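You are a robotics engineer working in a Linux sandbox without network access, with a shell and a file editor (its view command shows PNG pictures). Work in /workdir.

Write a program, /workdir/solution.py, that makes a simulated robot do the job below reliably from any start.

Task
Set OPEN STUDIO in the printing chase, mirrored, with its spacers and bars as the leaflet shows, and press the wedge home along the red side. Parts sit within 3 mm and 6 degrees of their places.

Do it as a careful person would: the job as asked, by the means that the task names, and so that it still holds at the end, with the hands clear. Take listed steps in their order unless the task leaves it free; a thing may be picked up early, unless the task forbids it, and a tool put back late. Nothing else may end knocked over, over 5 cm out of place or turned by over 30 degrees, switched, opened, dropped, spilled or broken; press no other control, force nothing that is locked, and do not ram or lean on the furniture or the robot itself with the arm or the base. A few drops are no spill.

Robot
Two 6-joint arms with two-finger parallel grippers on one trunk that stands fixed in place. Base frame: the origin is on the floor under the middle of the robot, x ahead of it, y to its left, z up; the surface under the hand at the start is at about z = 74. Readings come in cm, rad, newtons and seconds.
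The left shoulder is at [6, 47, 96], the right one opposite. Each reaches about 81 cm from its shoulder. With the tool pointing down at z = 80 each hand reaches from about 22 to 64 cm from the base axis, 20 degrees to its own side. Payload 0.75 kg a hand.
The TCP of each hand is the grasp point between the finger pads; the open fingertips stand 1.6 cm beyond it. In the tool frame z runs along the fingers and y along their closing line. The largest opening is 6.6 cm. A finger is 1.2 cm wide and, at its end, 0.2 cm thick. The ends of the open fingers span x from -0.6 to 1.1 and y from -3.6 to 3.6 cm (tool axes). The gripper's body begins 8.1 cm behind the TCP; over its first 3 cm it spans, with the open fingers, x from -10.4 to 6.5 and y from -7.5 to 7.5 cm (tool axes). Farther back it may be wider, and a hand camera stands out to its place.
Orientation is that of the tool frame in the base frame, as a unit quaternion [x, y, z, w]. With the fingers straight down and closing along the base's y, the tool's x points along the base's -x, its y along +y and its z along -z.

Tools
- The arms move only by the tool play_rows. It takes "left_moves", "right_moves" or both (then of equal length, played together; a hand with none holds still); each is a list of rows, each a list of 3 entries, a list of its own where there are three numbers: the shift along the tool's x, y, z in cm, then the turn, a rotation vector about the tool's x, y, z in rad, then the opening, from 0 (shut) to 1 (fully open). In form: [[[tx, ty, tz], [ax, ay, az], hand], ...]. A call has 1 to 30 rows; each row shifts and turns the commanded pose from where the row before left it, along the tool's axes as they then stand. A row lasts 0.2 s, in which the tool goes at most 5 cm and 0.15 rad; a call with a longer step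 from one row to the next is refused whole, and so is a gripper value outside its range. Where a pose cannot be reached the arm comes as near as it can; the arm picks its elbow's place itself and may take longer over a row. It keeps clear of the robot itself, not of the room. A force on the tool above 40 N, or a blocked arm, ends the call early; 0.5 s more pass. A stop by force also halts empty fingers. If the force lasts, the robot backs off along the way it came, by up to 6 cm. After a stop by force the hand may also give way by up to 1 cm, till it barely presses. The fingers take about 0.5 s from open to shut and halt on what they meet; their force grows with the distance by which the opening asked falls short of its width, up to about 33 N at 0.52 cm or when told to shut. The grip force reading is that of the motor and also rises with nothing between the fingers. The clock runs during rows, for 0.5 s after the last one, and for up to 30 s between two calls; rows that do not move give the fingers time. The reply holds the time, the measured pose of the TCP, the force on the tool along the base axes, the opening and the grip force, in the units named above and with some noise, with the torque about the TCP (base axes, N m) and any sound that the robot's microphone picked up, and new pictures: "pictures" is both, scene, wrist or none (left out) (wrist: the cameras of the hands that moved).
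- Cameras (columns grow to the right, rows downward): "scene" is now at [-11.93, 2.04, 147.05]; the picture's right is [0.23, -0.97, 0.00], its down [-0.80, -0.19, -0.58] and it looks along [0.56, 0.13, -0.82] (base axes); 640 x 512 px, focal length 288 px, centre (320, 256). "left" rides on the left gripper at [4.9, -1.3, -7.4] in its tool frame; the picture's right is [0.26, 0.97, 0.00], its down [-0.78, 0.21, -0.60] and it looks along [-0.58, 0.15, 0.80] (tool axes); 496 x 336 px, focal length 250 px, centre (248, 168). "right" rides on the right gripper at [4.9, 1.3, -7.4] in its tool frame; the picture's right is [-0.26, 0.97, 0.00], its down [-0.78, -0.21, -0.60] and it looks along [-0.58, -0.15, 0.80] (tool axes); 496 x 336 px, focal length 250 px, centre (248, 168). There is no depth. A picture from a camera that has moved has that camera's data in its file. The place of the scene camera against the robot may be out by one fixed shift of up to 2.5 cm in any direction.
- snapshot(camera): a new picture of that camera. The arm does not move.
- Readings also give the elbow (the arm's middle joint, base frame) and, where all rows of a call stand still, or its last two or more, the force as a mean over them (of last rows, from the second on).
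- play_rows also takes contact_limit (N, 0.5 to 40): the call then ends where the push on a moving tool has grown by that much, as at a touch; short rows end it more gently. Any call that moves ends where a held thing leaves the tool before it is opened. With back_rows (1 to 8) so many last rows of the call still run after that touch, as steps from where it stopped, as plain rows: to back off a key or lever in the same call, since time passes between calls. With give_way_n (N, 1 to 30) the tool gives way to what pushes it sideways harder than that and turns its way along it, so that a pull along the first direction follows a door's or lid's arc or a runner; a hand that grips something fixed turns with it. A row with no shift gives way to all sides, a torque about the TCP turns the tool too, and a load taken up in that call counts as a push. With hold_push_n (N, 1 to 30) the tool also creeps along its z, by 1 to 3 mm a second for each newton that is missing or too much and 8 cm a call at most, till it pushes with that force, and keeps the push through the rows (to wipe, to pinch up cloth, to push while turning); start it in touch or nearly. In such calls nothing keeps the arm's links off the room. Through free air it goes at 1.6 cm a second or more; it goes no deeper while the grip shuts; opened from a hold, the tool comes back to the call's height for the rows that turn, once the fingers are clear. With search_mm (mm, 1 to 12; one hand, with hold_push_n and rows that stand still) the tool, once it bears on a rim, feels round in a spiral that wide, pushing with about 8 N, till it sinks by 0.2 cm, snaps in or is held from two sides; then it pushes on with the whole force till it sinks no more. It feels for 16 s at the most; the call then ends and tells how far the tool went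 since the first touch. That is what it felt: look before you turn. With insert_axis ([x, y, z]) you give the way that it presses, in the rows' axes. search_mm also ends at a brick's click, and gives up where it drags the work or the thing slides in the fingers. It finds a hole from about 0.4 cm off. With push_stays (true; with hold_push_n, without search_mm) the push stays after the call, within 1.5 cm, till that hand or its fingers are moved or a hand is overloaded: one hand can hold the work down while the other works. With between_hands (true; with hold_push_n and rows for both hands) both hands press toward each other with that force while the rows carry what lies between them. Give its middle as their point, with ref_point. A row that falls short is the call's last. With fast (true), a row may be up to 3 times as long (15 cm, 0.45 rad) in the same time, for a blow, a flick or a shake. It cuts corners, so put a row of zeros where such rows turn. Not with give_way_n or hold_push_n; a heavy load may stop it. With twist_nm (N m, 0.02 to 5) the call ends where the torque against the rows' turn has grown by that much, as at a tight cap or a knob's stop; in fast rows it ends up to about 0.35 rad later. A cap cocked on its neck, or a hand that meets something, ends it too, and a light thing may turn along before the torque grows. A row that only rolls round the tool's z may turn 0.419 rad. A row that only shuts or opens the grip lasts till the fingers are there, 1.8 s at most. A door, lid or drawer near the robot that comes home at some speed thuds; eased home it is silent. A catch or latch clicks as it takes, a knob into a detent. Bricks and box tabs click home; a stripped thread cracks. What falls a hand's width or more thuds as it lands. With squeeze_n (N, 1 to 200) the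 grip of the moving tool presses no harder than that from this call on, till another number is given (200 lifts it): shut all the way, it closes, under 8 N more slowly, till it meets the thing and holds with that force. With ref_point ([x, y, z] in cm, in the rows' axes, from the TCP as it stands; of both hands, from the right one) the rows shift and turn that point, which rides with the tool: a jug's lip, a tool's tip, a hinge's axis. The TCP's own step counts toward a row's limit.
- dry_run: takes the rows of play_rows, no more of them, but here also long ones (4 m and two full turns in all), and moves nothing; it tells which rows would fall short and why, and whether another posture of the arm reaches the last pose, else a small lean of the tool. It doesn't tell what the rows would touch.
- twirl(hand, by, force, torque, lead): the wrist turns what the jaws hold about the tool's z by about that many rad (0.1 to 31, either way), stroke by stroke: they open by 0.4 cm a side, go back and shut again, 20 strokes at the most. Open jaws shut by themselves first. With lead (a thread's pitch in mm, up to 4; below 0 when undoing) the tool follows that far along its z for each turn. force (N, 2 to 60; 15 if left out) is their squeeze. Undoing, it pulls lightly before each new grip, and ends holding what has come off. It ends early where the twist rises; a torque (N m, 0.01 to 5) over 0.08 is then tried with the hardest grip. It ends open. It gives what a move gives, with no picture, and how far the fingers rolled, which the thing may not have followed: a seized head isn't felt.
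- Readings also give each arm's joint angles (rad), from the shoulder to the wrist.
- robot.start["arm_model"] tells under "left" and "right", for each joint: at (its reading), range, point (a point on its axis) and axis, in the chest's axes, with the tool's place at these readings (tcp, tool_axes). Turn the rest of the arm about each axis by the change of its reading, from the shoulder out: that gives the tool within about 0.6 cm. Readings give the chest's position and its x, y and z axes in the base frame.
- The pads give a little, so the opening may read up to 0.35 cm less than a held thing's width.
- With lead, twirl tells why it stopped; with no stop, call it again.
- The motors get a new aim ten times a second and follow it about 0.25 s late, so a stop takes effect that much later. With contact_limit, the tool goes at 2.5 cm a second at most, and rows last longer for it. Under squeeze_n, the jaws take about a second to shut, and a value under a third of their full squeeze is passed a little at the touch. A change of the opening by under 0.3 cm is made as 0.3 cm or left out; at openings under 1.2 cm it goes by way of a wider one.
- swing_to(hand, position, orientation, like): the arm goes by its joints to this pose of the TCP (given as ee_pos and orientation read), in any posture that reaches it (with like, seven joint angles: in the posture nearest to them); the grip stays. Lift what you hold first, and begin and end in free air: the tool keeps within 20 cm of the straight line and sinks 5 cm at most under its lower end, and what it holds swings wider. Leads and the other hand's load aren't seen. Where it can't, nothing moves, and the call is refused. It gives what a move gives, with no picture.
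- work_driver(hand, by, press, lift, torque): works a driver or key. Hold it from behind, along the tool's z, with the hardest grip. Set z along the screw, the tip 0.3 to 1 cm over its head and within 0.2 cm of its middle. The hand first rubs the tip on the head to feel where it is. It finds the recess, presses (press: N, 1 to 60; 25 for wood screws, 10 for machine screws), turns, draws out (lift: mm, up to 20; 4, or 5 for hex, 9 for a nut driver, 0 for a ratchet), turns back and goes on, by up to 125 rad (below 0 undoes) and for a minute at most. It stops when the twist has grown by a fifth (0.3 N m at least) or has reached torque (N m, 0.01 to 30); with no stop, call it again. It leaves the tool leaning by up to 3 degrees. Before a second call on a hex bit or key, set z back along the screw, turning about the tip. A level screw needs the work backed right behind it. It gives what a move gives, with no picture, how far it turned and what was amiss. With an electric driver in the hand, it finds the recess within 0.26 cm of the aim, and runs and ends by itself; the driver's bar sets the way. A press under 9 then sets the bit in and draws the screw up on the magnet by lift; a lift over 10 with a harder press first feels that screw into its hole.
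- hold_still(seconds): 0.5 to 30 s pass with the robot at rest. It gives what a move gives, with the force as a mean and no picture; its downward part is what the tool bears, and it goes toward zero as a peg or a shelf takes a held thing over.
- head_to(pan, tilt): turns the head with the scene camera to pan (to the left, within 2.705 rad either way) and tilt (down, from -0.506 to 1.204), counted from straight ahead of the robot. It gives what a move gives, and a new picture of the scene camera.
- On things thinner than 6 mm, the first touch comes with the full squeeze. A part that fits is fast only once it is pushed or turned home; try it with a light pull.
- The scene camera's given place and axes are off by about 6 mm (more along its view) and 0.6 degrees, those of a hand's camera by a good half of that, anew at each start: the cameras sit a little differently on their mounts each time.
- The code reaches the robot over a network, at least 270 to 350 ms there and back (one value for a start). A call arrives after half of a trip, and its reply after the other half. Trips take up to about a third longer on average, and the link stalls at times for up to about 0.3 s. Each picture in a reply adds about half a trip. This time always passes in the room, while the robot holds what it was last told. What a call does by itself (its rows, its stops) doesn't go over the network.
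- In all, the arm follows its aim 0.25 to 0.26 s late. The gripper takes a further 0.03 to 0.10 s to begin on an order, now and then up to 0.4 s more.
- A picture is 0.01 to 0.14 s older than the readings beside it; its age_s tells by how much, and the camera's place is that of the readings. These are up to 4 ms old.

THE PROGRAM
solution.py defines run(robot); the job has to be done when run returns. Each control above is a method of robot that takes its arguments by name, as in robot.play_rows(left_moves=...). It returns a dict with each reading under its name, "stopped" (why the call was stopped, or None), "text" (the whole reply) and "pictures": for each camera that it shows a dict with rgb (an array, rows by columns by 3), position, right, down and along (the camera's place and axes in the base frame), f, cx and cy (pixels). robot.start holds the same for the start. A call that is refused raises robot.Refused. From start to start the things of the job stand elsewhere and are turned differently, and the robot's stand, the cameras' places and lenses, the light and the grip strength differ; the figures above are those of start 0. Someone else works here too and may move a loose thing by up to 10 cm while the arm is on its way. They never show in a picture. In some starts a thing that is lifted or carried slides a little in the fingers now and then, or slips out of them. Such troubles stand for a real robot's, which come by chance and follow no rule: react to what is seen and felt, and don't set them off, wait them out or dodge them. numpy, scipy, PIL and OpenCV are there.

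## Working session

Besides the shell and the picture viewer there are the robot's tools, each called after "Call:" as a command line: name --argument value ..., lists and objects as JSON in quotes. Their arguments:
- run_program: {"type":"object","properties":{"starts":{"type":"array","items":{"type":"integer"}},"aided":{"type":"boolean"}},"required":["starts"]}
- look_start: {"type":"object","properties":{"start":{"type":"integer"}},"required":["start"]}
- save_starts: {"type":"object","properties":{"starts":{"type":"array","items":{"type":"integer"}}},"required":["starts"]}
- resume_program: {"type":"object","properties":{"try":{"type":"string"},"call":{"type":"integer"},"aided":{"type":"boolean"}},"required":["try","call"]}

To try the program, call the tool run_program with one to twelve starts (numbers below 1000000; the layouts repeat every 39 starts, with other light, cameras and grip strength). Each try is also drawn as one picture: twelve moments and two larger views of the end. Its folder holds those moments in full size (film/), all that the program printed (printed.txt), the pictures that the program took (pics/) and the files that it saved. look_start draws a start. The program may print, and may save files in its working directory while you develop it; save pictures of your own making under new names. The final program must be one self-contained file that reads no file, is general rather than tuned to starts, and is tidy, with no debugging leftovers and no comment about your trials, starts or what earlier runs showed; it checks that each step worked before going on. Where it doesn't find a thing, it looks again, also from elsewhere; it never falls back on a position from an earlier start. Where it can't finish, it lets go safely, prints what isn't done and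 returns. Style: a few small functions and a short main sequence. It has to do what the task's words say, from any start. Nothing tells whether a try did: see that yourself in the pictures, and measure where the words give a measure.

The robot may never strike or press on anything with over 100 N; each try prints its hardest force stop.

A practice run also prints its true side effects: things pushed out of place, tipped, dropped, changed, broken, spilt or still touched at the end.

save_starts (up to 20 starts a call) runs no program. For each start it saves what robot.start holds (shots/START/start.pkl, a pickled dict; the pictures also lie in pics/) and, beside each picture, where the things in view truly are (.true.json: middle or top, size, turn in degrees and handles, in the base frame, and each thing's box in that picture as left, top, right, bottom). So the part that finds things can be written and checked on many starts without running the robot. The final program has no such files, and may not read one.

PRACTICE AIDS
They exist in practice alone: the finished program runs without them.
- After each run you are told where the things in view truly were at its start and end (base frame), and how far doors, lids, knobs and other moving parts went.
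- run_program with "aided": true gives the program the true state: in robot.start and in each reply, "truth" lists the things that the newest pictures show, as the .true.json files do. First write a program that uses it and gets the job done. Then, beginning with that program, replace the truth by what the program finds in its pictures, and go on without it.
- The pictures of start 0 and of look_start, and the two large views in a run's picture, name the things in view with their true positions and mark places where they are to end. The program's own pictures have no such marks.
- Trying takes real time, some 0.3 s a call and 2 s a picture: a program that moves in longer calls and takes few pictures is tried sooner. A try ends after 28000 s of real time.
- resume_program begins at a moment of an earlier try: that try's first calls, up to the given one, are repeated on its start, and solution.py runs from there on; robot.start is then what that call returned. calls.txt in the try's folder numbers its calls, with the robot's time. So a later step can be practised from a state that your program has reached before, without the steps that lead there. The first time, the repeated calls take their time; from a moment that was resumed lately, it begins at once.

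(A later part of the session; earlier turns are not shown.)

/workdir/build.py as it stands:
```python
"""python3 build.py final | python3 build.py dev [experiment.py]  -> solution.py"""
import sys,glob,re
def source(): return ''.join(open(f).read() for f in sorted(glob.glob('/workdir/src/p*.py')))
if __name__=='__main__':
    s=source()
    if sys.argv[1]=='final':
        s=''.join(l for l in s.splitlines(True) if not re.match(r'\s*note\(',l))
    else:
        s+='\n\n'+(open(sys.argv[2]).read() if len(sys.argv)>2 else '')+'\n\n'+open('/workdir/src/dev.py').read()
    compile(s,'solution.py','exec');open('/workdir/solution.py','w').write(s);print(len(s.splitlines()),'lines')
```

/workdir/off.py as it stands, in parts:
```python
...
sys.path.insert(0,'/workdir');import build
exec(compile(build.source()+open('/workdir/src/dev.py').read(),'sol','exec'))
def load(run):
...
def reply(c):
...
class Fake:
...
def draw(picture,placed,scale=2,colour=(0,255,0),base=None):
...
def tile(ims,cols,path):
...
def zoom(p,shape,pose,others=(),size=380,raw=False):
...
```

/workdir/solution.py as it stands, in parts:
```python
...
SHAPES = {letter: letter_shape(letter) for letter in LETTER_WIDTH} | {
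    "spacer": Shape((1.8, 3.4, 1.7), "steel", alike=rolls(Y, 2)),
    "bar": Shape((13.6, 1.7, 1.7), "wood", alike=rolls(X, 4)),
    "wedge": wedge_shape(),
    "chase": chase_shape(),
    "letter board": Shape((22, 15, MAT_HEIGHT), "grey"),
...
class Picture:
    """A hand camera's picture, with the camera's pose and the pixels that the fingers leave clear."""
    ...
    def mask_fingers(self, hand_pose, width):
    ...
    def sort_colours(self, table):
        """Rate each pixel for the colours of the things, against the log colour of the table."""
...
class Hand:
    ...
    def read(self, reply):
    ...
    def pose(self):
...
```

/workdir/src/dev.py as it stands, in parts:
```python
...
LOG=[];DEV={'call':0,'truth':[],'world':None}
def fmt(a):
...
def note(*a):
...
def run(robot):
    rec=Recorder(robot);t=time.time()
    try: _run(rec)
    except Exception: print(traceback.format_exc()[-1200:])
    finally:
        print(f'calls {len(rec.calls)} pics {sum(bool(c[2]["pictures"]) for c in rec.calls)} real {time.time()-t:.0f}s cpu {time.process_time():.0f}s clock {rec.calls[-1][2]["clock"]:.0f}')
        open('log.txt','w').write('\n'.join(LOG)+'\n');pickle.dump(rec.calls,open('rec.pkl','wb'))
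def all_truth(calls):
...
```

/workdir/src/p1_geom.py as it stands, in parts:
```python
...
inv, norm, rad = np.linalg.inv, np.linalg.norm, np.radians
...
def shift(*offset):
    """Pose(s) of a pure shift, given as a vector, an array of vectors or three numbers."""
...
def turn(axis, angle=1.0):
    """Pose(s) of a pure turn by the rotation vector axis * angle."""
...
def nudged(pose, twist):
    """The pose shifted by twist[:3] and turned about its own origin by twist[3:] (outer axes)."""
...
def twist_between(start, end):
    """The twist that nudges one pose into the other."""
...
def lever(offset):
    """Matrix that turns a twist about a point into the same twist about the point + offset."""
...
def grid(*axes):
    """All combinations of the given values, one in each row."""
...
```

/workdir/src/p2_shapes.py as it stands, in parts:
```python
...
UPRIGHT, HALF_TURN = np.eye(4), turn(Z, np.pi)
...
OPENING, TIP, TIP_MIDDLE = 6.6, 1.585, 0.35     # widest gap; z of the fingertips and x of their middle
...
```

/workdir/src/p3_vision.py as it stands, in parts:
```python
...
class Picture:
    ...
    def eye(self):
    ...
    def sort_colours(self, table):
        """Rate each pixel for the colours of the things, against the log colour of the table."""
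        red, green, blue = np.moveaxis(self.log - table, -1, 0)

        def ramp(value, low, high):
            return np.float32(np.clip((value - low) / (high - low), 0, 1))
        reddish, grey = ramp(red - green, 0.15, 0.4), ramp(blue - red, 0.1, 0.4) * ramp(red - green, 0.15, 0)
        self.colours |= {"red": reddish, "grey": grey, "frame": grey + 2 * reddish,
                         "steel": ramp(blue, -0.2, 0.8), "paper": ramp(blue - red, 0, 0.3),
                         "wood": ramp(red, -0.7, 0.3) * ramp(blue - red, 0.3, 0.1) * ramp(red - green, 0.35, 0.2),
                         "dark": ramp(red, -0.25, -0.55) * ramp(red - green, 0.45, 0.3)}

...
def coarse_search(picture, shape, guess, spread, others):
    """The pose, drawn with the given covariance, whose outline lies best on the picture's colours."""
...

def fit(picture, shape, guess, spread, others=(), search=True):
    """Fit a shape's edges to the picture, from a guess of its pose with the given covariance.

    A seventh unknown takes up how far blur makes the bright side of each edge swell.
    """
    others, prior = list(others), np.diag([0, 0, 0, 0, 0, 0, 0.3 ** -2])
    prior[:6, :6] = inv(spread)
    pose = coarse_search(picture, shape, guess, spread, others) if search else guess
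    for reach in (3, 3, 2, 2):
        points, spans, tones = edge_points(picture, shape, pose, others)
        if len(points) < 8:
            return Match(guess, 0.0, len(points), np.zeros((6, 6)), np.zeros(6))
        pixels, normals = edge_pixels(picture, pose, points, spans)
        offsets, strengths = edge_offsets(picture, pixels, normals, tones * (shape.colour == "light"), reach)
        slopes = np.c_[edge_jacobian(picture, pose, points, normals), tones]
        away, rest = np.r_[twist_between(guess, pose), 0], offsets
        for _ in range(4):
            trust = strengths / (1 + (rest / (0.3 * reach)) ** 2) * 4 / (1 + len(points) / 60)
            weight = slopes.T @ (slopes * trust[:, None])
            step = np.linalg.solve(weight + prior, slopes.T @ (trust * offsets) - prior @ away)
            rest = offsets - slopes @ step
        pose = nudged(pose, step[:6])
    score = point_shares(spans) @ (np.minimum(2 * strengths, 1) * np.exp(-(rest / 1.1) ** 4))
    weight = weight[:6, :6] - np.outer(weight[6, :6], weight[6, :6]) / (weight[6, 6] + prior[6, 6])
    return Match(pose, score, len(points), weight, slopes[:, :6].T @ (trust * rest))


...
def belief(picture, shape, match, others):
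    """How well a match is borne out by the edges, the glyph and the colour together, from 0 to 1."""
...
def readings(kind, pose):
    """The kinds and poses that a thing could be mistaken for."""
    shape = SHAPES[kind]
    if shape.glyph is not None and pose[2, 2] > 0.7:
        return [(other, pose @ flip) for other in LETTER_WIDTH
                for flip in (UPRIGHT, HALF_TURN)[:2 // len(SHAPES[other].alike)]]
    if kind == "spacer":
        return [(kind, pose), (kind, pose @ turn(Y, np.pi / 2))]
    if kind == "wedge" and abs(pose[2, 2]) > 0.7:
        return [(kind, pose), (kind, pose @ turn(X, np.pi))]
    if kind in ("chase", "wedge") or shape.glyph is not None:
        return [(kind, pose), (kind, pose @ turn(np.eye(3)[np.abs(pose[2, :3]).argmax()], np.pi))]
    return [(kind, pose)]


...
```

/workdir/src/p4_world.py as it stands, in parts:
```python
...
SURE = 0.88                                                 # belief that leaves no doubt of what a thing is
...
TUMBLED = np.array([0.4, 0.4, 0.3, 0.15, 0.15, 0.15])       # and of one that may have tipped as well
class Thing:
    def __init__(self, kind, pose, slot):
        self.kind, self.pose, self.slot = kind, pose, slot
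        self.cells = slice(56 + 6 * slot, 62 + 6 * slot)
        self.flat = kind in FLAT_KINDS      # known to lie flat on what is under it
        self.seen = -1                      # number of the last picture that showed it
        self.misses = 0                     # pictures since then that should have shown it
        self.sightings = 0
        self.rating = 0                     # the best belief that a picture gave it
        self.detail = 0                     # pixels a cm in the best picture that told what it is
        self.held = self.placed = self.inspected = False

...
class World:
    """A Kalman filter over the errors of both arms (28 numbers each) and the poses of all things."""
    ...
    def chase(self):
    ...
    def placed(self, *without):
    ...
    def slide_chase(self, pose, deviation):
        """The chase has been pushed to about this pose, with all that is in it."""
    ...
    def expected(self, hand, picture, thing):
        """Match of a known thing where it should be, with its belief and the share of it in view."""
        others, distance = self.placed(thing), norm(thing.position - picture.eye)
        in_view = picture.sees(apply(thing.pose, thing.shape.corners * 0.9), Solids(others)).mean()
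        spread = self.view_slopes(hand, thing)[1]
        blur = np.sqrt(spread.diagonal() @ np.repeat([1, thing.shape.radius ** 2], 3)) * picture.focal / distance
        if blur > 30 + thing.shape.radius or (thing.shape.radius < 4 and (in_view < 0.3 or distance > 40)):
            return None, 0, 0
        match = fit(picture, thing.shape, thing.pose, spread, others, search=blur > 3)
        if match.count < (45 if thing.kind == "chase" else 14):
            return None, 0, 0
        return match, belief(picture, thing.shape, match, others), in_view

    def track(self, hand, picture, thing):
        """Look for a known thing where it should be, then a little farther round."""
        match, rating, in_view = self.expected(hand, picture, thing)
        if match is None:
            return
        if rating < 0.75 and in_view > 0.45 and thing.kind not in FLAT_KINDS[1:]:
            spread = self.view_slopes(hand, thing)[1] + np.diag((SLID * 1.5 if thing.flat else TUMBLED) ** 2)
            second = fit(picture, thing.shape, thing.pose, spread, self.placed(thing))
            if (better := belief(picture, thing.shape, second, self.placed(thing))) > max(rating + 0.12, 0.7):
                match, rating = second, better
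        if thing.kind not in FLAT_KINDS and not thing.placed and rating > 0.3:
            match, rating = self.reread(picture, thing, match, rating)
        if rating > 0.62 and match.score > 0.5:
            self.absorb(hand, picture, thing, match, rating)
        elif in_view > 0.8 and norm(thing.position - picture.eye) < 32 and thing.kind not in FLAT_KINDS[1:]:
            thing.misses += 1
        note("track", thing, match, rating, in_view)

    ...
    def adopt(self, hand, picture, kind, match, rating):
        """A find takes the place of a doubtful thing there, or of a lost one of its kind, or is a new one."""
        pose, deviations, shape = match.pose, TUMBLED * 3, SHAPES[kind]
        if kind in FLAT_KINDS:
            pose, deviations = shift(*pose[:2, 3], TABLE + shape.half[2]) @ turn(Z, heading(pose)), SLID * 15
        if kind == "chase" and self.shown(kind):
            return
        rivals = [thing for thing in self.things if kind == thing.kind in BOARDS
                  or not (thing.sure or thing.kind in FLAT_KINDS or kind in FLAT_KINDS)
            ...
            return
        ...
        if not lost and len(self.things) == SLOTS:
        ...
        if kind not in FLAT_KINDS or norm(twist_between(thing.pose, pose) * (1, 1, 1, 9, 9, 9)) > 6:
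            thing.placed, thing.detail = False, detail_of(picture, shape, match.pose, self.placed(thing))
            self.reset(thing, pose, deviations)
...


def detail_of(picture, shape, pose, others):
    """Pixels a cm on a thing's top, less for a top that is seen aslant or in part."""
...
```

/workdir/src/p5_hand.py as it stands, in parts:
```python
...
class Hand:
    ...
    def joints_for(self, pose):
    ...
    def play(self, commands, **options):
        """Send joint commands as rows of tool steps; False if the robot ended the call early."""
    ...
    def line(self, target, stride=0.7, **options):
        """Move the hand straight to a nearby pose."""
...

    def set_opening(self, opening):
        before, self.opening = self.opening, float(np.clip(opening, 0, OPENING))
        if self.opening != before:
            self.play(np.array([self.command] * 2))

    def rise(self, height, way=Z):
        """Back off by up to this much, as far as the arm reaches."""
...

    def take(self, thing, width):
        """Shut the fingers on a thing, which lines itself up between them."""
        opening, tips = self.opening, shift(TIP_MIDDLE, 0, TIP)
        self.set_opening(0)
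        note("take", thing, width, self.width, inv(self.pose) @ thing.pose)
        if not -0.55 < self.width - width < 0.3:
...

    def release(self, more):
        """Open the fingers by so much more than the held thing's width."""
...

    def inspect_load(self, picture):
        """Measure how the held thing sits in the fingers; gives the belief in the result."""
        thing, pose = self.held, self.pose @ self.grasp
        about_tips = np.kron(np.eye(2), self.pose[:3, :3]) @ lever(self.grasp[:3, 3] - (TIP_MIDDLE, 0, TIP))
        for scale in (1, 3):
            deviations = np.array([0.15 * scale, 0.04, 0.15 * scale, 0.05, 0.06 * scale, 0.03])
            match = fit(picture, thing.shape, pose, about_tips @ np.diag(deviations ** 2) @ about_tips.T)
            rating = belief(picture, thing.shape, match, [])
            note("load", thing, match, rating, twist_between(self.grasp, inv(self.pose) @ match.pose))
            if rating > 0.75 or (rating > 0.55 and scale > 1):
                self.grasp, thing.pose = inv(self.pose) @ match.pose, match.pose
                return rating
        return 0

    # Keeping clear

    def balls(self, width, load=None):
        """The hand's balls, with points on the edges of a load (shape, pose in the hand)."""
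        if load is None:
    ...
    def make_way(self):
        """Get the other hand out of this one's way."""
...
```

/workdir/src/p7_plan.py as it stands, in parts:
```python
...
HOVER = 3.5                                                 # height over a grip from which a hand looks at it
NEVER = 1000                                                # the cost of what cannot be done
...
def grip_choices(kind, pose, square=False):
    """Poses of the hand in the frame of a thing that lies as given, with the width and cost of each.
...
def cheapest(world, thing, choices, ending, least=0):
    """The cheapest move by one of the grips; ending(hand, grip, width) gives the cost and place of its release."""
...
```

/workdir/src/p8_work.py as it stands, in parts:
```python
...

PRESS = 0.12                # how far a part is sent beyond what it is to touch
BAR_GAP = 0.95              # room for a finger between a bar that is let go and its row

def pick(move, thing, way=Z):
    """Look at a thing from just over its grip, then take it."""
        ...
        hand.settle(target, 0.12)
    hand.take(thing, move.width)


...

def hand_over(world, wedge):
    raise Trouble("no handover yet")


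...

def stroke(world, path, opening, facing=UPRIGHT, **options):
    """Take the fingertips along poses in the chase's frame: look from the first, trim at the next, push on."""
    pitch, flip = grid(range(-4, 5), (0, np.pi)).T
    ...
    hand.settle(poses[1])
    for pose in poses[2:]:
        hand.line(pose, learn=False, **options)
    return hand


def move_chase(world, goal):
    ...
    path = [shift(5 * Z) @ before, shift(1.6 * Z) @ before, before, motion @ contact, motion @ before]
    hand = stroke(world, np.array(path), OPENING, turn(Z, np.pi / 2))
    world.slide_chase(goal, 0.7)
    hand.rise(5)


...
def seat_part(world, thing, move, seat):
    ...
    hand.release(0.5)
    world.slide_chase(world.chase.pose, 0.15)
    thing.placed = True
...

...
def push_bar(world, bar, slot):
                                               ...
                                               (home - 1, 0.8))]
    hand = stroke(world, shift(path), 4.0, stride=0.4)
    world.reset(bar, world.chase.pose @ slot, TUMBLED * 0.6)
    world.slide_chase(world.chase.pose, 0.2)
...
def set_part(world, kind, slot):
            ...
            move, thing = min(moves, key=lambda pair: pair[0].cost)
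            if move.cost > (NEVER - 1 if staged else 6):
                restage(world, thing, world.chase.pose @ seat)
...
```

View /workdir/runs/016_start13/film.png

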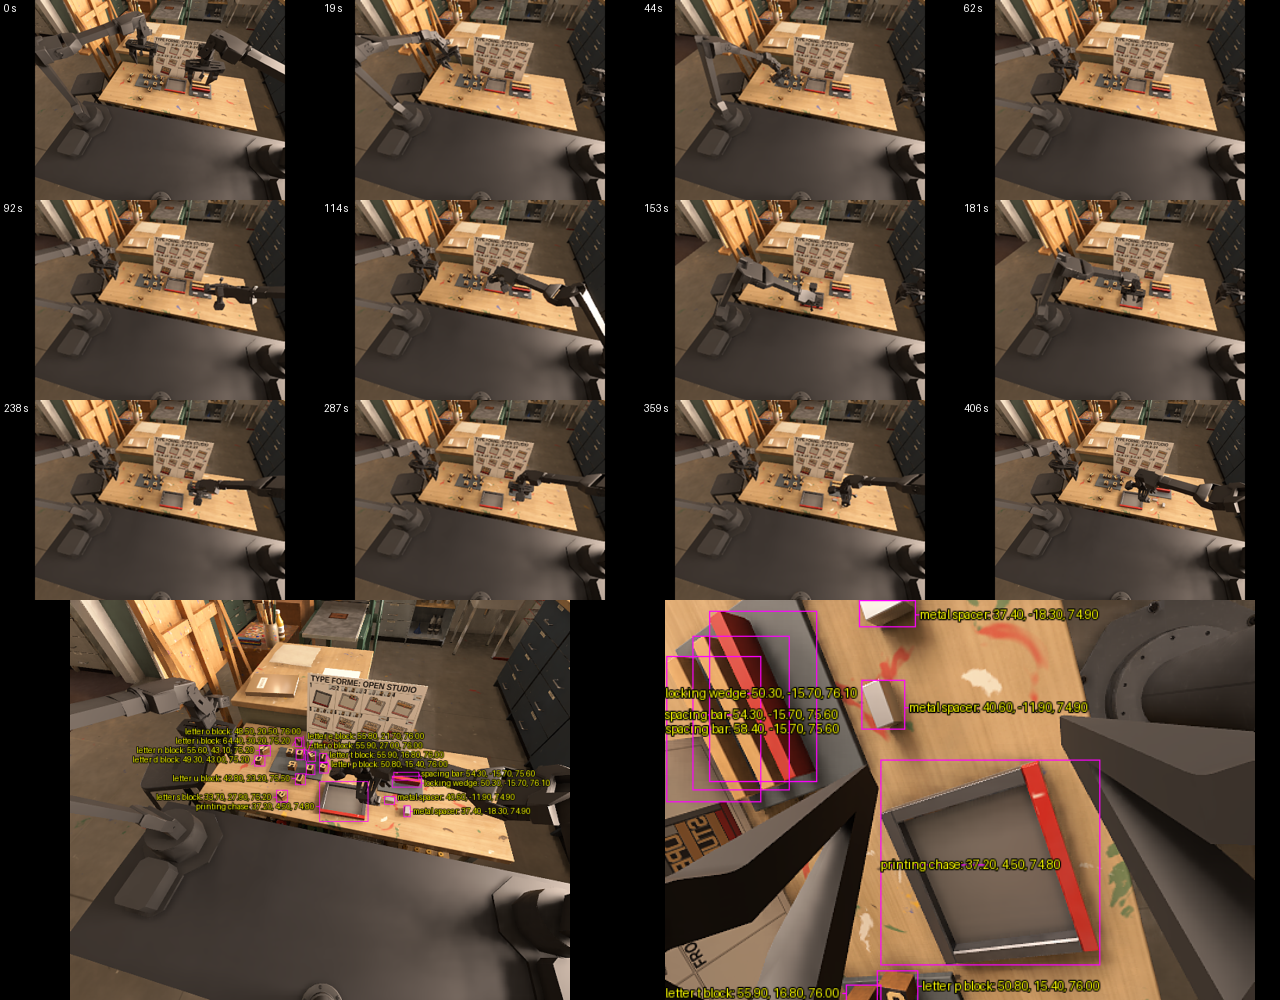

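```bash
cd /workdir && cat >> src/dev.py <<'E'
SNAPS=[]
_study=Hand.study
def study(s,data):
    before=[(t.kind,t.slot,t.pose.copy(),t.held,t.placed) for t in s.world.things];g=s.grasp if s.held else None;hp=s.pose
    p=_study(s,data)
    SNAPS.append(dict(call=DEV['call'],hand=s.name,hand_before=hp,hand_pose=s.pose,mount=s.mount,width=s.width,wood=s.wood,before=before,grasp_before=g,grasp=s.grasp if s.held else None,things=[(t.kind,t.slot,t.pose.copy(),t.held,t.placed) for t in s.world.things]))
    return p
Hand.study=study
E
sed -i "s/pickle.dump(rec.calls,open('rec.pkl','wb'))/pickle.dump(rec.calls,open('rec.pkl','wb'));pickle.dump(SNAPS,open('snaps.pkl','wb'))/" src/dev.py
cat > replay.py <<'E'
"""replay a recorded run with its own solution.py to get snaps.pkl"""
import sys,os,pickle;from off import load,reply
run='/workdir/runs/'+sys.argv[1];calls=load(sys.argv[1]);src=open(run+'/solution.py').read()
extra=open('/workdir/src/dev.py').read();extra=extra[extra.index('SNAPS=[]'):]
G={};exec(compile(src+'\n'+extra,'s','exec'),G)
class R:
    Refused=Exception;start=reply(calls[0]);k=0
    def play_rows(s,**kw): s.k+=1;return reply(calls[s.k])
os.makedirs('/tmp/rp',exist_ok=True);os.chdir('/tmp/rp');G['run'](R());pickle.dump(G['SNAPS'],open(run+'/snaps.pkl','wb'))
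E
cat >> off.py <<'E'
class Run:
    def __init__(s,run):
        s.name=run;s.calls=load(run);s.snaps={n['call']:n for n in pickle.load(open(f'/workdir/runs/{run}/snaps.pkl','rb'))}
    def picture(s,call,before=False):
        n=s.snaps[call];hp=n['hand_before' if before else 'hand_pose'];p=Picture(reply(s.calls[call])['pictures'][n['hand']],hp@n['mount']);p.mask_fingers(hp,n['width']);p.sort_colours(n['wood']);return p
    def things(s,call,before=False):
        n=s.snaps[call];g=n['grasp_before' if before else 'grasp']
        return [(k,sl,(n['hand_before' if before else 'hand_pose']@g if h and g is not None else P),h,pl) for k,sl,P,h,pl in n['before' if before else 'things']]
    def overlay(s,call,scale=1,raw=False):
        p=s.picture(call);im=draw(p,[] if raw else [(SHAPES[k],P) for k,_,P,_,_ in s.things(call)],scale);cv2.putText(im,str(call),(4,14),0,.5,(0,255,255),1);return im
E
cat > show.py <<'E'
"""show.py run calls [scale] [cols] [raw]"""
from off import *
r=Run(sys.argv[1]);c=eval(sys.argv[2]);c=[min(r.snaps,key=lambda k:abs(k-x)) for x in c]
tile([r.overlay(k,float(sys.argv[3]) if len(sys.argv)>3 else 1,len(sys.argv)>5) for k in c],int(sys.argv[4]) if len(sys.argv)>4 else 3,'v/a.png')
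E
export OMP_NUM_THREADS=1; python3 replay.py 016_start13 | tail -3; python3 show.py 016_start13 "[80,90,99,114,123,132]" 1 3 raw
```

```text
Trouble: the spacer could not be set

calls 153 pics 47 real 25s cpu 25s clock 406
```

View /workdir/v/a.png

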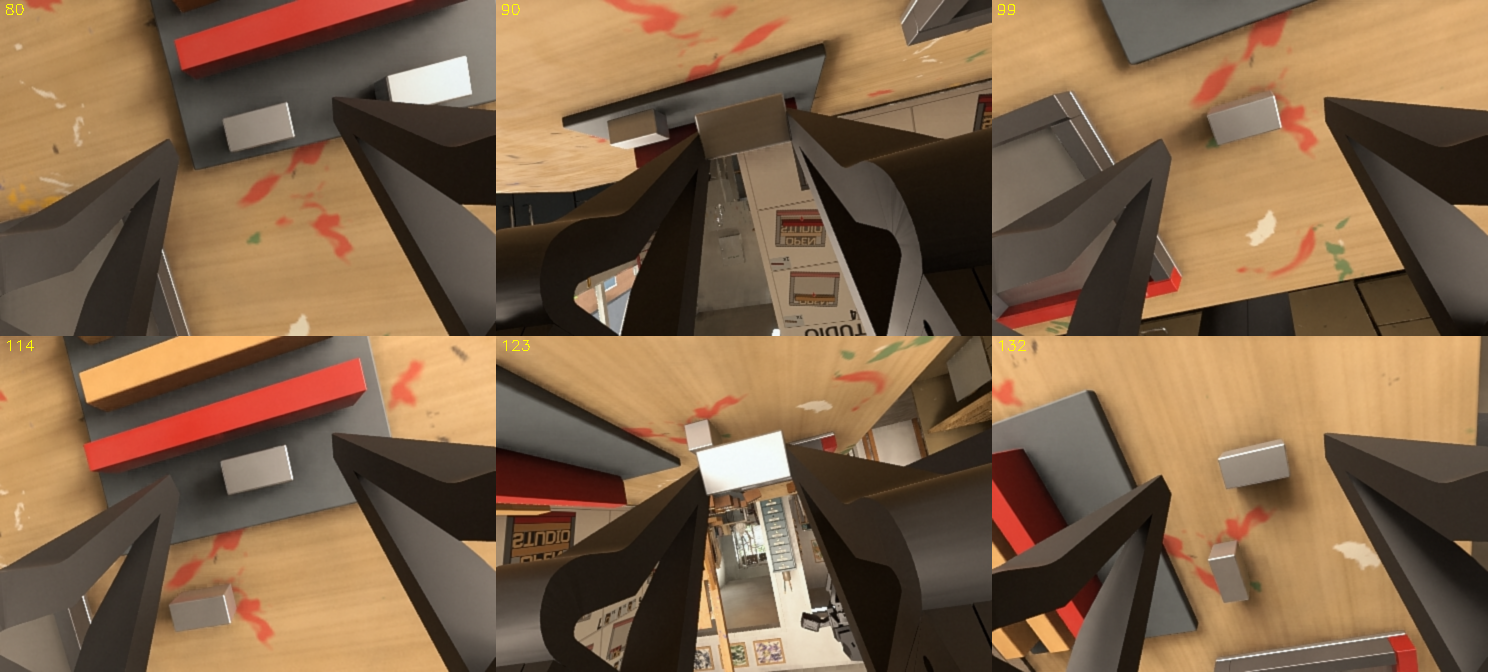

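```bash
cd /workdir && cat > calls.py <<'E'
"""calls.py run a b : compact list of calls"""
import sys,pickle,numpy as np
np.set_printoptions(precision=2,suppress=True,linewidth=200)
C=pickle.load(open(f'/workdir/runs/{sys.argv[1]}/rec.pkl','rb'))
for k in range(int(sys.argv[2]),min(int(sys.argv[3])+1,len(C))):
    n,kw,r=C[k];h='left' if 'left_moves' in kw else 'right';m=kw.get(h+'_moves',[])
    print(k,h[0],len(m),'sum',np.sum([x[0] for x in m],0),'op%.2f'%(m[-1][2]*6.6),'pos',np.array(r[h+'_ee_pos']),'F',np.array(r[h+'_wrist_force']),'w',r[h+'_width'],r[h+'_finger_force'],'PIC'*bool(r['pictures']),r['stopped'] or '',{a:b for a,b in r.items() if 'sound' in a or 'hear' in a or 'reach' in a} or '',{a:b for a,b in kw.items() if 'moves' not in a and a!='pictures'} or '')
E
python3 calls.py 016_start13 41 64; python3 show.py 016_start13 "[42,53,55]" 1 3
```

```text
41 r 30 sum [14.92 23.9  -9.74] op6.60 pos [ 46.32 -24.11  97.03] F [ 6.   4.9 -0.3] w 6.6 0.1    
42 r 26 sum [23.19  1.07 -1.46] op6.60 pos [ 28.97 -40.42  98.14] F [3.9 1.2 1.3] w 6.6 0.0    
43 l 30 sum [-17.13 -30.43  11.62] op6.60 pos [48.59 12.06 87.72] F [-5.3  5.4  0.2] w 6.6 0.0    
44 l 7 sum [ 3.2  -8.71  5.35] op6.60 pos [47.58  3.41 81.43] F [-5.6 10.   1.2] w 6.6 0.0    
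45 l 1 sum [0 0 0] op6.60 pos [47.61  3.38 81.43] F [-6.4  7.9  2.1] w 6.6 0.1 PIC   
46 l 6 sum [1.62 0.78 3.49] op6.60 pos [47.52  3.42 78.08] F [ 0.2 -1.9  2.2] w 6.6 0.1    
47 l 2 sum [-0.29 -0.23 -0.65] op6.60 pos [47.51  3.62 78.08] F [ 0.5 -0.7  0.7] w 6.6 0.1    
48 l 4 sum [0.97 0.39 2.1 ] op6.60 pos [47.55  3.61 76.45] F [ 0.7 -1.1  2.3] w 6.6 0.1    
49 l 27 sum [16.38 -0.43 -8.01] op6.60 pos [31.75  4.61 76.84] F [10.9 -6.7 -1.2] w 6.6 0.1    
50 l 5 sum [-0.63 -0.14  0.9 ] op6.60 pos [31.77  4.54 76.87] F [ 0.1 12.1  6.7] w 6.52 0.0    
51 l 7 sum [-4.22  0.58 -5.01] op6.60 pos [31.79  4.64 81.4 ] F [-0.5  0.8 -4.3] w 6.6 0.0    
52 l 21 sum [-0.2  -1.47 -5.93] op6.60 pos [31.59  5.31 88.09] F [ 2.2 -6.5 -1.4] w 6.6 0.1    
53 l 1 sum [0 0 0] op6.60 pos [31.59  5.3  88.11] F [ 3.5 -6.3 -3.1] w 6.6 0.0 PIC   
54 l 27 sum [-0.44 -0.42  7.86] op6.60 pos [33.53  3.76 81.44] F [-6.  6.  1.] w 6.6 0.0    
55 l 1 sum [0 0 0] op6.60 pos [33.54  3.75 81.43] F [-3.8  6.3  0.2] w 6.6 0.1 PIC   
56 l 6 sum [0.02 0.48 3.58] op6.60 pos [33.78  3.71 78.36] F [ 0.  -2.5  1.8] w 6.6 0.0    
57 l 2 sum [ 0.22 -0.25 -0.42] op6.60 pos [33.72  3.82 78.04] F [ 2.7 -4.9 -0.4] w 6.6 0.1    
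58 l 2 sum [-0.14 -0.33 -0.31] op6.60 pos [33.68  3.9  78.15] F [-3.1  5.3  0. ] w 6.6 0.0    
59 l 4 sum [0.21 0.14 2.15] op6.60 pos [33.57  3.97 76.56] F [-5.   7.   2.3] w 6.6 0.0    
60 l 6 sum [ 3.36 -0.35 -0.84] op6.60 pos [32.25  4.22 76.62] F [10.9 -7.  -4. ] w 6.6 0.1    
61 l 4 sum [-0.79  0.01  0.83] op6.60 pos [32.27  4.09 76.66] F [0.4 9.4 3.4] w 6.56 0.1    
62 l 6 sum [-1.33  0.06 -6.24] op6.60 pos [32.07  4.11 81.35] F [-0.1  1.  -3.1] w 6.6 0.1    
63 l 27 sum [ 0.14 -1.22 -5.06] op6.60 pos [31.54  1.6  87.48] F [-5.  13.  -0.1] w 6.6 0.1    
64 l 1 sum [0 0 0] op6.60 pos [31.51  1.55 87.57] F [-4.8 12.1 -0.4] w 6.6 0.0 PIC   
```

View /workdir/v/a.png

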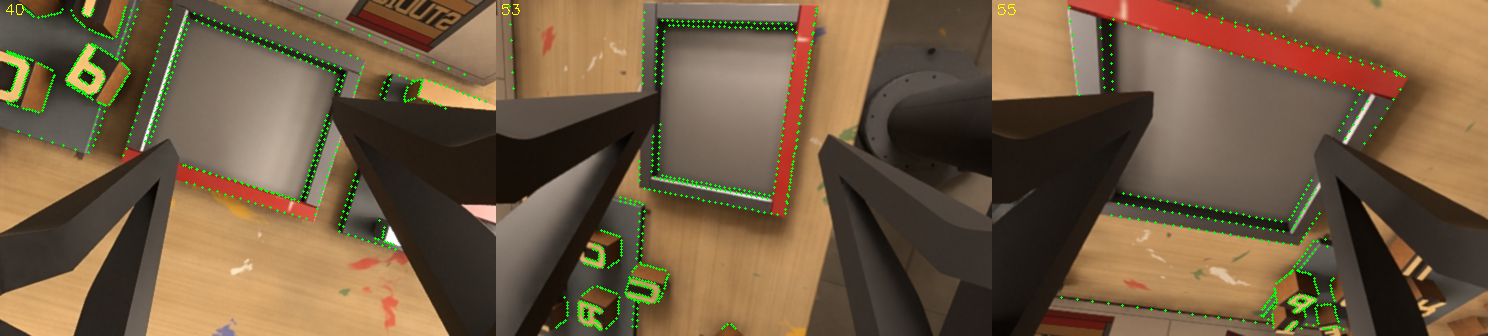

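```bash
cd /workdir && python3 - <<'E'
p='/workdir/src/p3_vision.py';s=open(p).read()
s=s.replace('''"steel": ramp(blue, -0.2, 0.8), "paper": ramp(blue - red, 0, 0.3),''','''"steel": 1.3 * ramp(blue, -0.45, 0.65) * ramp(blue - red, 0.05, 0.3),
                         "paper": ramp(blue - red, 0, 0.3),''')
s=s.replace('''    if kind == "spacer":
        return [(kind, pose), (kind, pose @ turn(Y, np.pi / 2))]
''','')
open(p,'w').write(s)
p='/workdir/src/p4_world.py';s=open(p).read()
s=s.replace('''        return match, belief(picture, thing.shape, match, others), in_view
''','''        return match, belief(picture, thing.shape, match, others), in_view
''')
s=s.replace('''        if rating > 0.62 and match.score > 0.5:
            self.absorb''','''        if (rating > 0.62 and match.score > 0.5) or (thing.rating > SURE and match.score > 0.7 and match.count > 30):
            self.absorb''')
s=s.replace("self.held = self.placed = self.inspected = False","self.held = self.placed = self.inspected = self.gauged = False")
s=s.replace("thing.placed, thing.detail = False, detail_of(picture, shape, match.pose, self.placed(thing))","thing.placed = thing.gauged = False\n            thing.detail = detail_of(picture, shape, match.pose, self.placed(thing))")
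open(p,'w').write(s)
p='/workdir/src/p5_hand.py';s=open(p).read()
a=s.index('    def inspect_load');b=s.index('    # Keeping clear')
s=s[:a]+'''    def inspect_load(self, picture):
        """Measure how the held thing sits in the fingers; False if it does not show there."""
        thing, pose = self.held, self.pose @ self.grasp
        about_tips = np.kron(np.eye(2), self.pose[:3, :3]) @ lever(self.grasp[:3, 3] - (TIP_MIDDLE, 0, TIP))
        for scale in (1, 3):
            root = about_tips * (0.15 * scale, 0.04, 0.15 * scale, 0.05, 0.05 * scale, 0.03)
            guesses = nudged(pose, grid(np.linspace(-1.5, 1.5, 2 * scale + 3), (0,), (0,), (0,), (-1.5, 0, 1.5), (0,))
                             @ root.T)
            matches = [fit(picture, thing.shape, guess, root @ root.T, search=False) for guess in guesses]
            match = max(matches + [fit(picture, thing.shape, pose, root @ root.T)], key=lambda match: match.score)
            match = fit(picture, thing.shape, pose, root @ root.T, search=False, start=match.pose)
            note("load", thing, match, twist_between(self.grasp, inv(self.pose) @ match.pose))
            if match.score > (0.8 if scale == 1 else 0.68):
                self.grasp, thing.pose = inv(self.pose) @ match.pose, match.pose
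                return True
        return False

'''+s[b:]
s=s.replace('''    def set_opening(self, opening):''','''    def shove(self, target):
        """Go on to a pose against a load, commanding beyond it by what the joints give."""
        self.line(target, learn=False)
        for _ in range(2):
            short = np.clip(self.joints_for(target) - self.q, -0.05, 0.05)
            if norm(self.pose[:3, 3] - target[:3, 3]) > 0.5:
                self.play(np.linspace(self.command, self.command + short, 5)[1:])

    def set_opening(self, opening, **options):''')
s=s.replace("            self.play(np.array([self.command] * 2))","            self.play(np.array([self.command] * 2), **options)")
s=s.replace('''    def take(self, thing, width):
        """Shut the fingers on a thing, which lines itself up between them."""
        opening, tips = self.opening, shift(TIP_MIDDLE, 0, TIP)
        self.set_opening(0)
''','''    def take(self, thing, width, squeeze=200):
        """Shut the fingers on a thing, which lines itself up between them."""
        opening, tips = self.opening, shift(TIP_MIDDLE, 0, TIP)
        self.set_opening(0, squeeze_n=squeeze)
''')
open(p,'w').write(s)
p='/workdir/src/p3_vision.py';s=open(p).read()
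s=s.replace("def fit(picture, shape, guess, spread, others=(), search=True):","def fit(picture, shape, guess, spread, others=(), search=True, start=None):")
s=s.replace("    pose = coarse_search(picture, shape, guess, spread, others) if search else guess\n","    pose = coarse_search(picture, shape, guess, spread, others) if search else guess if start is None else start\n")
open(p,'w').write(s)
p='/workdir/src/p8_work.py';s=open(p).read()
s=s.replace("def pick(move, thing, way=Z):","def pick(move, thing, squeeze=200):").replace("hand.take(thing, move.width)","hand.take(thing, move.width, squeeze)")
s=s.replace("PRESS = 0.12 ","PRESS = 0.25 ")
s=s.replace('''def hand_over(''','''def gauge(world, spacer):
    """Feel how wide a spacer is, for it looks the same when it lies on its side."""
    grips, widths, costs = grip_choices(spacer.kind, spacer.pose)
    move = cheapest(world, spacer, (grips, widths, costs + NEVER * (widths > 2)), lambda *_: (0, None))
    if move.cost > 4:
        return False
    move.hand.make_way()
    pick(move, spacer, squeeze=10)
    note("!gauge", spacer, move.hand.width, move.width)
    wide = move.hand.width > 1.71
    if wide != (move.width > 1.75):
        spacer.pose = spacer.pose @ turn(Y, np.pi / 2)
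    move.hand.release(1)
    move.hand.rise(HOVER)
    spacer.gauged = True
    return True


def hand_over(''')
s=s.replace('''    for pose in poses[2:]:
        hand.line(pose, learn=False, **options)
    return hand
''','''    return hand, poses[2:]
''').replace("def stroke(world, path, opening, facing=UPRIGHT, **options):",'def reach_in(world, path, opening, facing=UPRIGHT):')
s=s.replace('''"""Take the fingertips along poses in the chase's frame: look from the first, trim at the next, push on."""''','''"""Start the fingertips on a path in the chase's frame; gives the hand and its poses from the third on."""''')
s=s.replace('''    hand = stroke(world, np.array(path), OPENING, turn(Z, np.pi / 2))
''','''    hand, (down, end, back) = reach_in(world, np.array(path), OPENING, turn(Z, np.pi / 2))
    hand.line(down)
    hand.shove(end)
    hand.line(back, learn=False)
''')
s=s.replace('''    hand = stroke(world, shift(path), 4.0, stride=0.4)
''','''    hand, poses = reach_in(world, shift(path), 4.0)
    for pose in poses:
        hand.line(pose, stride=0.4, learn=False)
''')
s=s.replace('''            if move.cost > (NEVER - 1 if staged else 6):''','''            if kind == "spacer" and not thing.gauged and gauge(world, thing):
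                continue
            if move.cost > (NEVER - 1 if staged else 6) or (kind == "spacer" and not thing.gauged):''')
s=s.replace("world.slide_chase(world.chase.pose, 0.15)","world.slide_chase(world.chase.pose, 0.1)")
open(p,'w').write(s)
E
cat > an32.py <<'E'
from off import *
r=Run('016_start13');ims=[]
for c,slot in ((80,20),(99,20),(111,20),(132,16),(114,20),(129,20),(90,20),(123,16)):
    p=r.picture(c);T=r.things(c,c in(90,123));k,_,P,h,_=[t for t in T if t[1]==slot][0];o=[(SHAPES[t[0]],t[2]) for t in T if t[1]!=slot]
    if h:
        w=World(Fake(r.calls));H=w.hands[1];H.read(r.calls[c][2]);H.grasp=r.snaps[c]['grasp_before'];H.held=Thing(k,P,0);n=r.snaps[c]
        p=Picture(reply(r.calls[c])['pictures']['right'],H.pose@n['mount']);p.mask_fingers(H.pose,n['width']);p.sort_colours(n['wood']);t=time.time();print(H.inspect_load(p),LOG[-1],time.time()-t);ims.append(zoom(p,SHAPES[k],H.held.pose));continue
    m=fit(p,SHAPES[k],P,np.diag(TUMBLED**2*.1),o);print(c,fmt(m),belief(p,SHAPES[k],m,o));ims.append(zoom(p,SHAPES[k],m.pose,o))
tile(ims,4,'v/a.png')
E
export OMP_NUM_THREADS=1; python3 an32.py
```

```text
80 [s0.99 n47 (46.38,-12.44,75.66 y120.2 t90.4)] 0.9957097752910125
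99 [s0.67 n66 (40.88,-12.57,74.93 y178.8 t7.5)] 0.8342735434500572
111 [s0.72 n66 (41.00,-12.62,74.92 y178.4 t7.8)] 0.8601853377747747
132 [s0.76 n70 (37.62,-18.96,74.89 y-92.5 t7.2)] 0.8804974574730837
114 [s0.77 n66 (40.90,-12.52,74.93 y178.3 t3.5)] 0.8848904581869906Traceback (most recent call last):
  File "/workdir/an32.py", line 4, in <module>
    p=r.picture(c);T=r.things(c,c in(90,123));k,_,P,h,_=[t for t in T if t[1]==slot][0];o=[(SHAPES[t[0]],t[2]) for t in T if t[1]!=slot]
                                                        ~~~~~~~~~~~~~~~~~~~~~~~~~~~~^^^
IndexError: list index out of range
```

View /workdir/v/a.png

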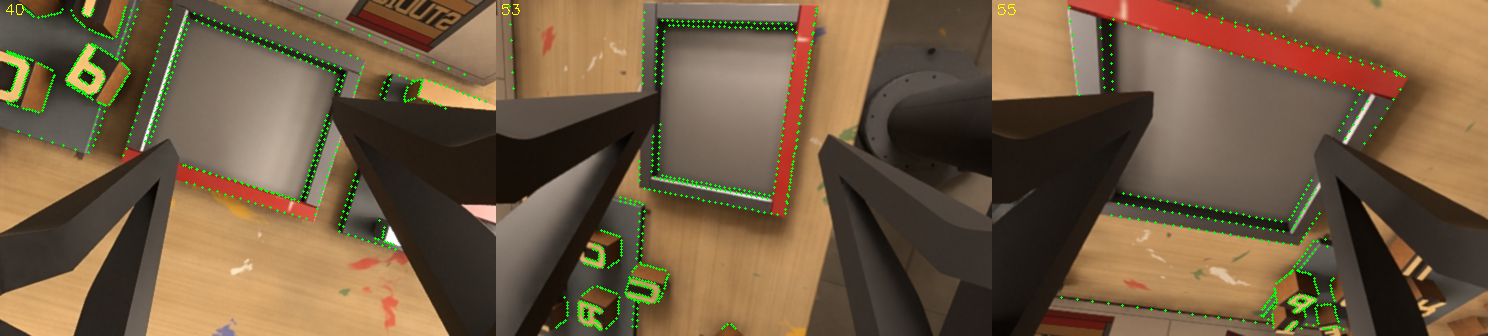

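```bash
cd /workdir && sed -i 's/(129,20),/(96,20),/' an32.py; export OMP_NUM_THREADS=1; python3 an32.py | tail -3
```

```text
96 [s0.91 n36 (40.98,-12.64,74.86 y177.4 t3.7)] 0.9545070495258956
True    0 load spacer#0 [s1.00 n44 (41.55,-12.69,78.87 y174.2 t12.6)] [ 0.06 -0.01 -0.02  0.01  0.    0.01] 0.05825686454772949
True    0 load spacer#0 [s1.00 n43 (37.72,-18.45,79.28 y85.5 t169.8)] [-0.06  0.01  0.01  0.    0.    0.01] 0.05729174613952637
```

View /workdir/v/a.png

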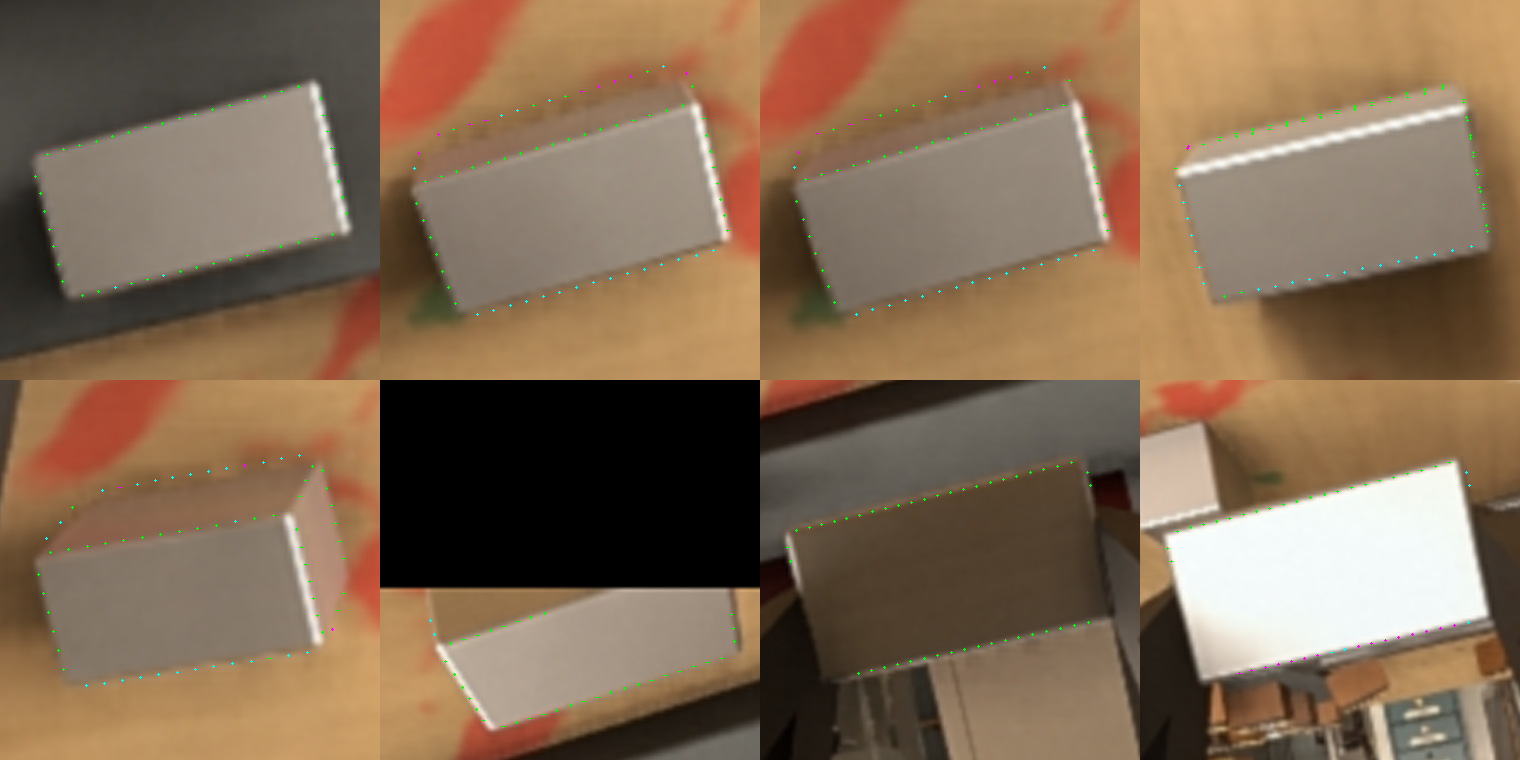

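```bash
cd /workdir && python3 build.py dev
```

```text
1911 lines
```

Call:
run_program --starts '[13]' --aided true

```text
start 13: the program ran to its end; ended at 1433 s after 713 calls; force stops 4, the hardest at 41 N; side effects: none; picture: runs/017_start13/film.png
truly, at the start (base frame, cm): printing chase middle [52.2, 4.0, 74.8], turned -90.0 degrees; metal spacer middle [46.2, -11.7, 75.6], turned 0.0 degrees; letter o block middle [55.9, 27.0, 76.0], turned -90.0 degrees; letter p block middle [50.8, 15.4, 76.0], turned 77.0 degrees; letter e block middle [55.8, 21.7, 76.0], turned 127.0 degrees; letter n block middle [55.6, 43.1, 75.2], turned -122.0 degrees; metal spacer middle [46.2, -19.7, 75.6], turned 0.0 degrees; spacing bar middle [58.4, -15.7, 75.6], turned -90.0 degrees; letter s block middle [33.7, 27.9, 75.2], turned -31.0 degrees; letter t block middle [55.9, 16.8, 76.0], turned -90.0 degrees; letter u block middle [42.8, 23.2, 75.5], turned -99.0 degrees; letter d block middle [49.3, 43.0, 75.2], turned 88.0 degrees; letter i block middle [64.4, 30.2, 75.2], turned 138.0 degrees; letter o block middle [48.5, 20.5, 76.0], turned -90.0 degrees; spacing bar middle [54.3, -15.7, 75.6], turned -90.0 degrees; locking wedge middle [50.3, -15.7, 76.1], turned -90.0 degrees
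truly, at the end (base frame, cm): printing chase middle [38.4, -2.9, 74.8], turned -99.0 degrees; metal spacer middle [41.5, -9.4, 75.2], turned 81.0 degrees; letter o block middle [55.9, 27.0, 76.0], turned -90.0 degrees; letter p block middle [42.3, -4.7, 75.6], turned -99.0 degrees; letter e block middle [42.6, -2.5, 75.6], turned -99.0 degrees; letter n block middle [43.0, -0.1, 75.6], turned 81.0 degrees; metal spacer middle [43.4, 2.3, 75.2], turned 81.0 degrees; spacing bar middle [58.5, -15.8, 75.6], turned -90.0 degrees; letter s block middle [36.5, -7.7, 75.6], turned 80.0 degrees; letter t block middle [36.9, -4.6, 75.6], turned -99.0 degrees; letter u block middle [38.6, 4.8, 76.8], turned -87.0 degrees; letter d block middle [36.7, 33.1, 75.2], turned 169.0 degrees; letter i block middle [64.4, 30.2, 75.2], turned 138.0 degrees; letter o block middle [41.8, -7.2, 75.6], turned 81.0 degrees; spacing bar middle [39.9, -3.2, 75.2], turned -99.0 degrees; locking wedge middle [50.4, -15.8, 76.1], turned -90.0 degrees
ed in row 12 (left hand): the force on the tool passed its limit at 40 N (the readings are from after the stop); the commanded pose is now the measured one
 334 !trouble the left arm was stopped: stopped in row 11 (left hand): the force on the tool passed its limit at 41 N (the readings are from after the stop); the commanded pose is now the measured one
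 359 !trouble the left arm was stopped: stopped in row 11 (left hand): the force on the tool passed its limit at 40 N (the readings are from after the stop); the commanded pose is now the measured one
 388 !trouble the left arm was stopped: stopped in row 11 (left hand): the force on the tool passed its limit at 40 N (the readings are from after the stop); the commanded pose is now the measured one
 425 !set S#13 left 1.85 [-0.75 -0.13  0.1   0.01  0.01  0.01] True true(-0.7,-0.1,0.1 y1 t0) ch[37.2, 2.9]-91
 456 !set T#7 left 3.86 [-1.27 -0.25  0.12  0.05 -0.26  0.02] True true(-1.6,-0.3,0.1 y1 t0) ch[37.3, 2.8]-91
 476 !trouble the U cannot be set with this grip
 497 !trouble the U cannot be set with this grip
 533 !set U#10 left 2.75 [-2.36  2.06  0.24 -0.08 -0.21  0.04] True true(-8.8,-0.2,1.3 y12 t0) ch[38.4, -2.9]-99
 533 !stage D#12 (49.70,42.49,75.15 y87.8 t0.0) left 0.46 (37.68,32.82,75.25 y-2.2 t0.0)
 552 !stage D#12 (37.57,32.77,74.98 y-4.7 t9.7) left 0.01 (37.68,32.82,75.25 y-49.5 t0.0)
 570 !stage D#12 (37.57,32.67,75.08 y-50.2 t0.5) left 0.01 (37.68,32.82,75.25 y39.8 t0.0)
 589 !stage D#12 (37.51,32.67,75.01 y38.5 t8.3) left 0.06 (37.68,32.82,75.25 y-6.3 t0.0)
 606 !stage D#12 (37.65,32.82,75.18 y-6.6 t0.9) left 0.00 (37.68,32.82,75.25 y-51.6 t0.0)
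 625 !stage D#12 (37.21,32.57,74.97 y-52.7 t11.0) left 0.02 (37.68,32.82,75.25 y37.4 t0.0)
 642 !stage D#12 (37.61,32.56,75.00 y36.4 t9.2) left 0.06 (37.68,32.82,75.25 y-8.4 t0.0)
 656 !stage D#12 (37.40,32.48,75.12 y-9.4 t11.5) left 0.01 (37.68,32.82,75.25 y-54.1 t0.0)
 675 !stage D#12 (37.55,32.71,75.10 y-54.6 t0.9) left 0.01 (37.68,32.82,75.25 y-144.6 t0.0)
 693 !stage D#12 (37.44,32.90,75.07 y-146.2 t11.3) left 0.01 (37.68,32.82,75.25 y169.3 t0.0)
Traceback (most recent call last):
  File "solution.py", line 1863, in run
    try: _run(rec)
         ~~~~^^^^^
  File "solution.py", line 1823, in run
    set_part(world, kind, slot)
    ~~~~~~~~^^^^^^^^^^^^^^^^^^^
  File "solution.py", line 1799, in set_part
    raise Trouble(f"the {kind} could not be set")
<run_path>.Trouble: the D could not be set

calls 714 pics 118 real 1373s cpu 68s clock 1432
```

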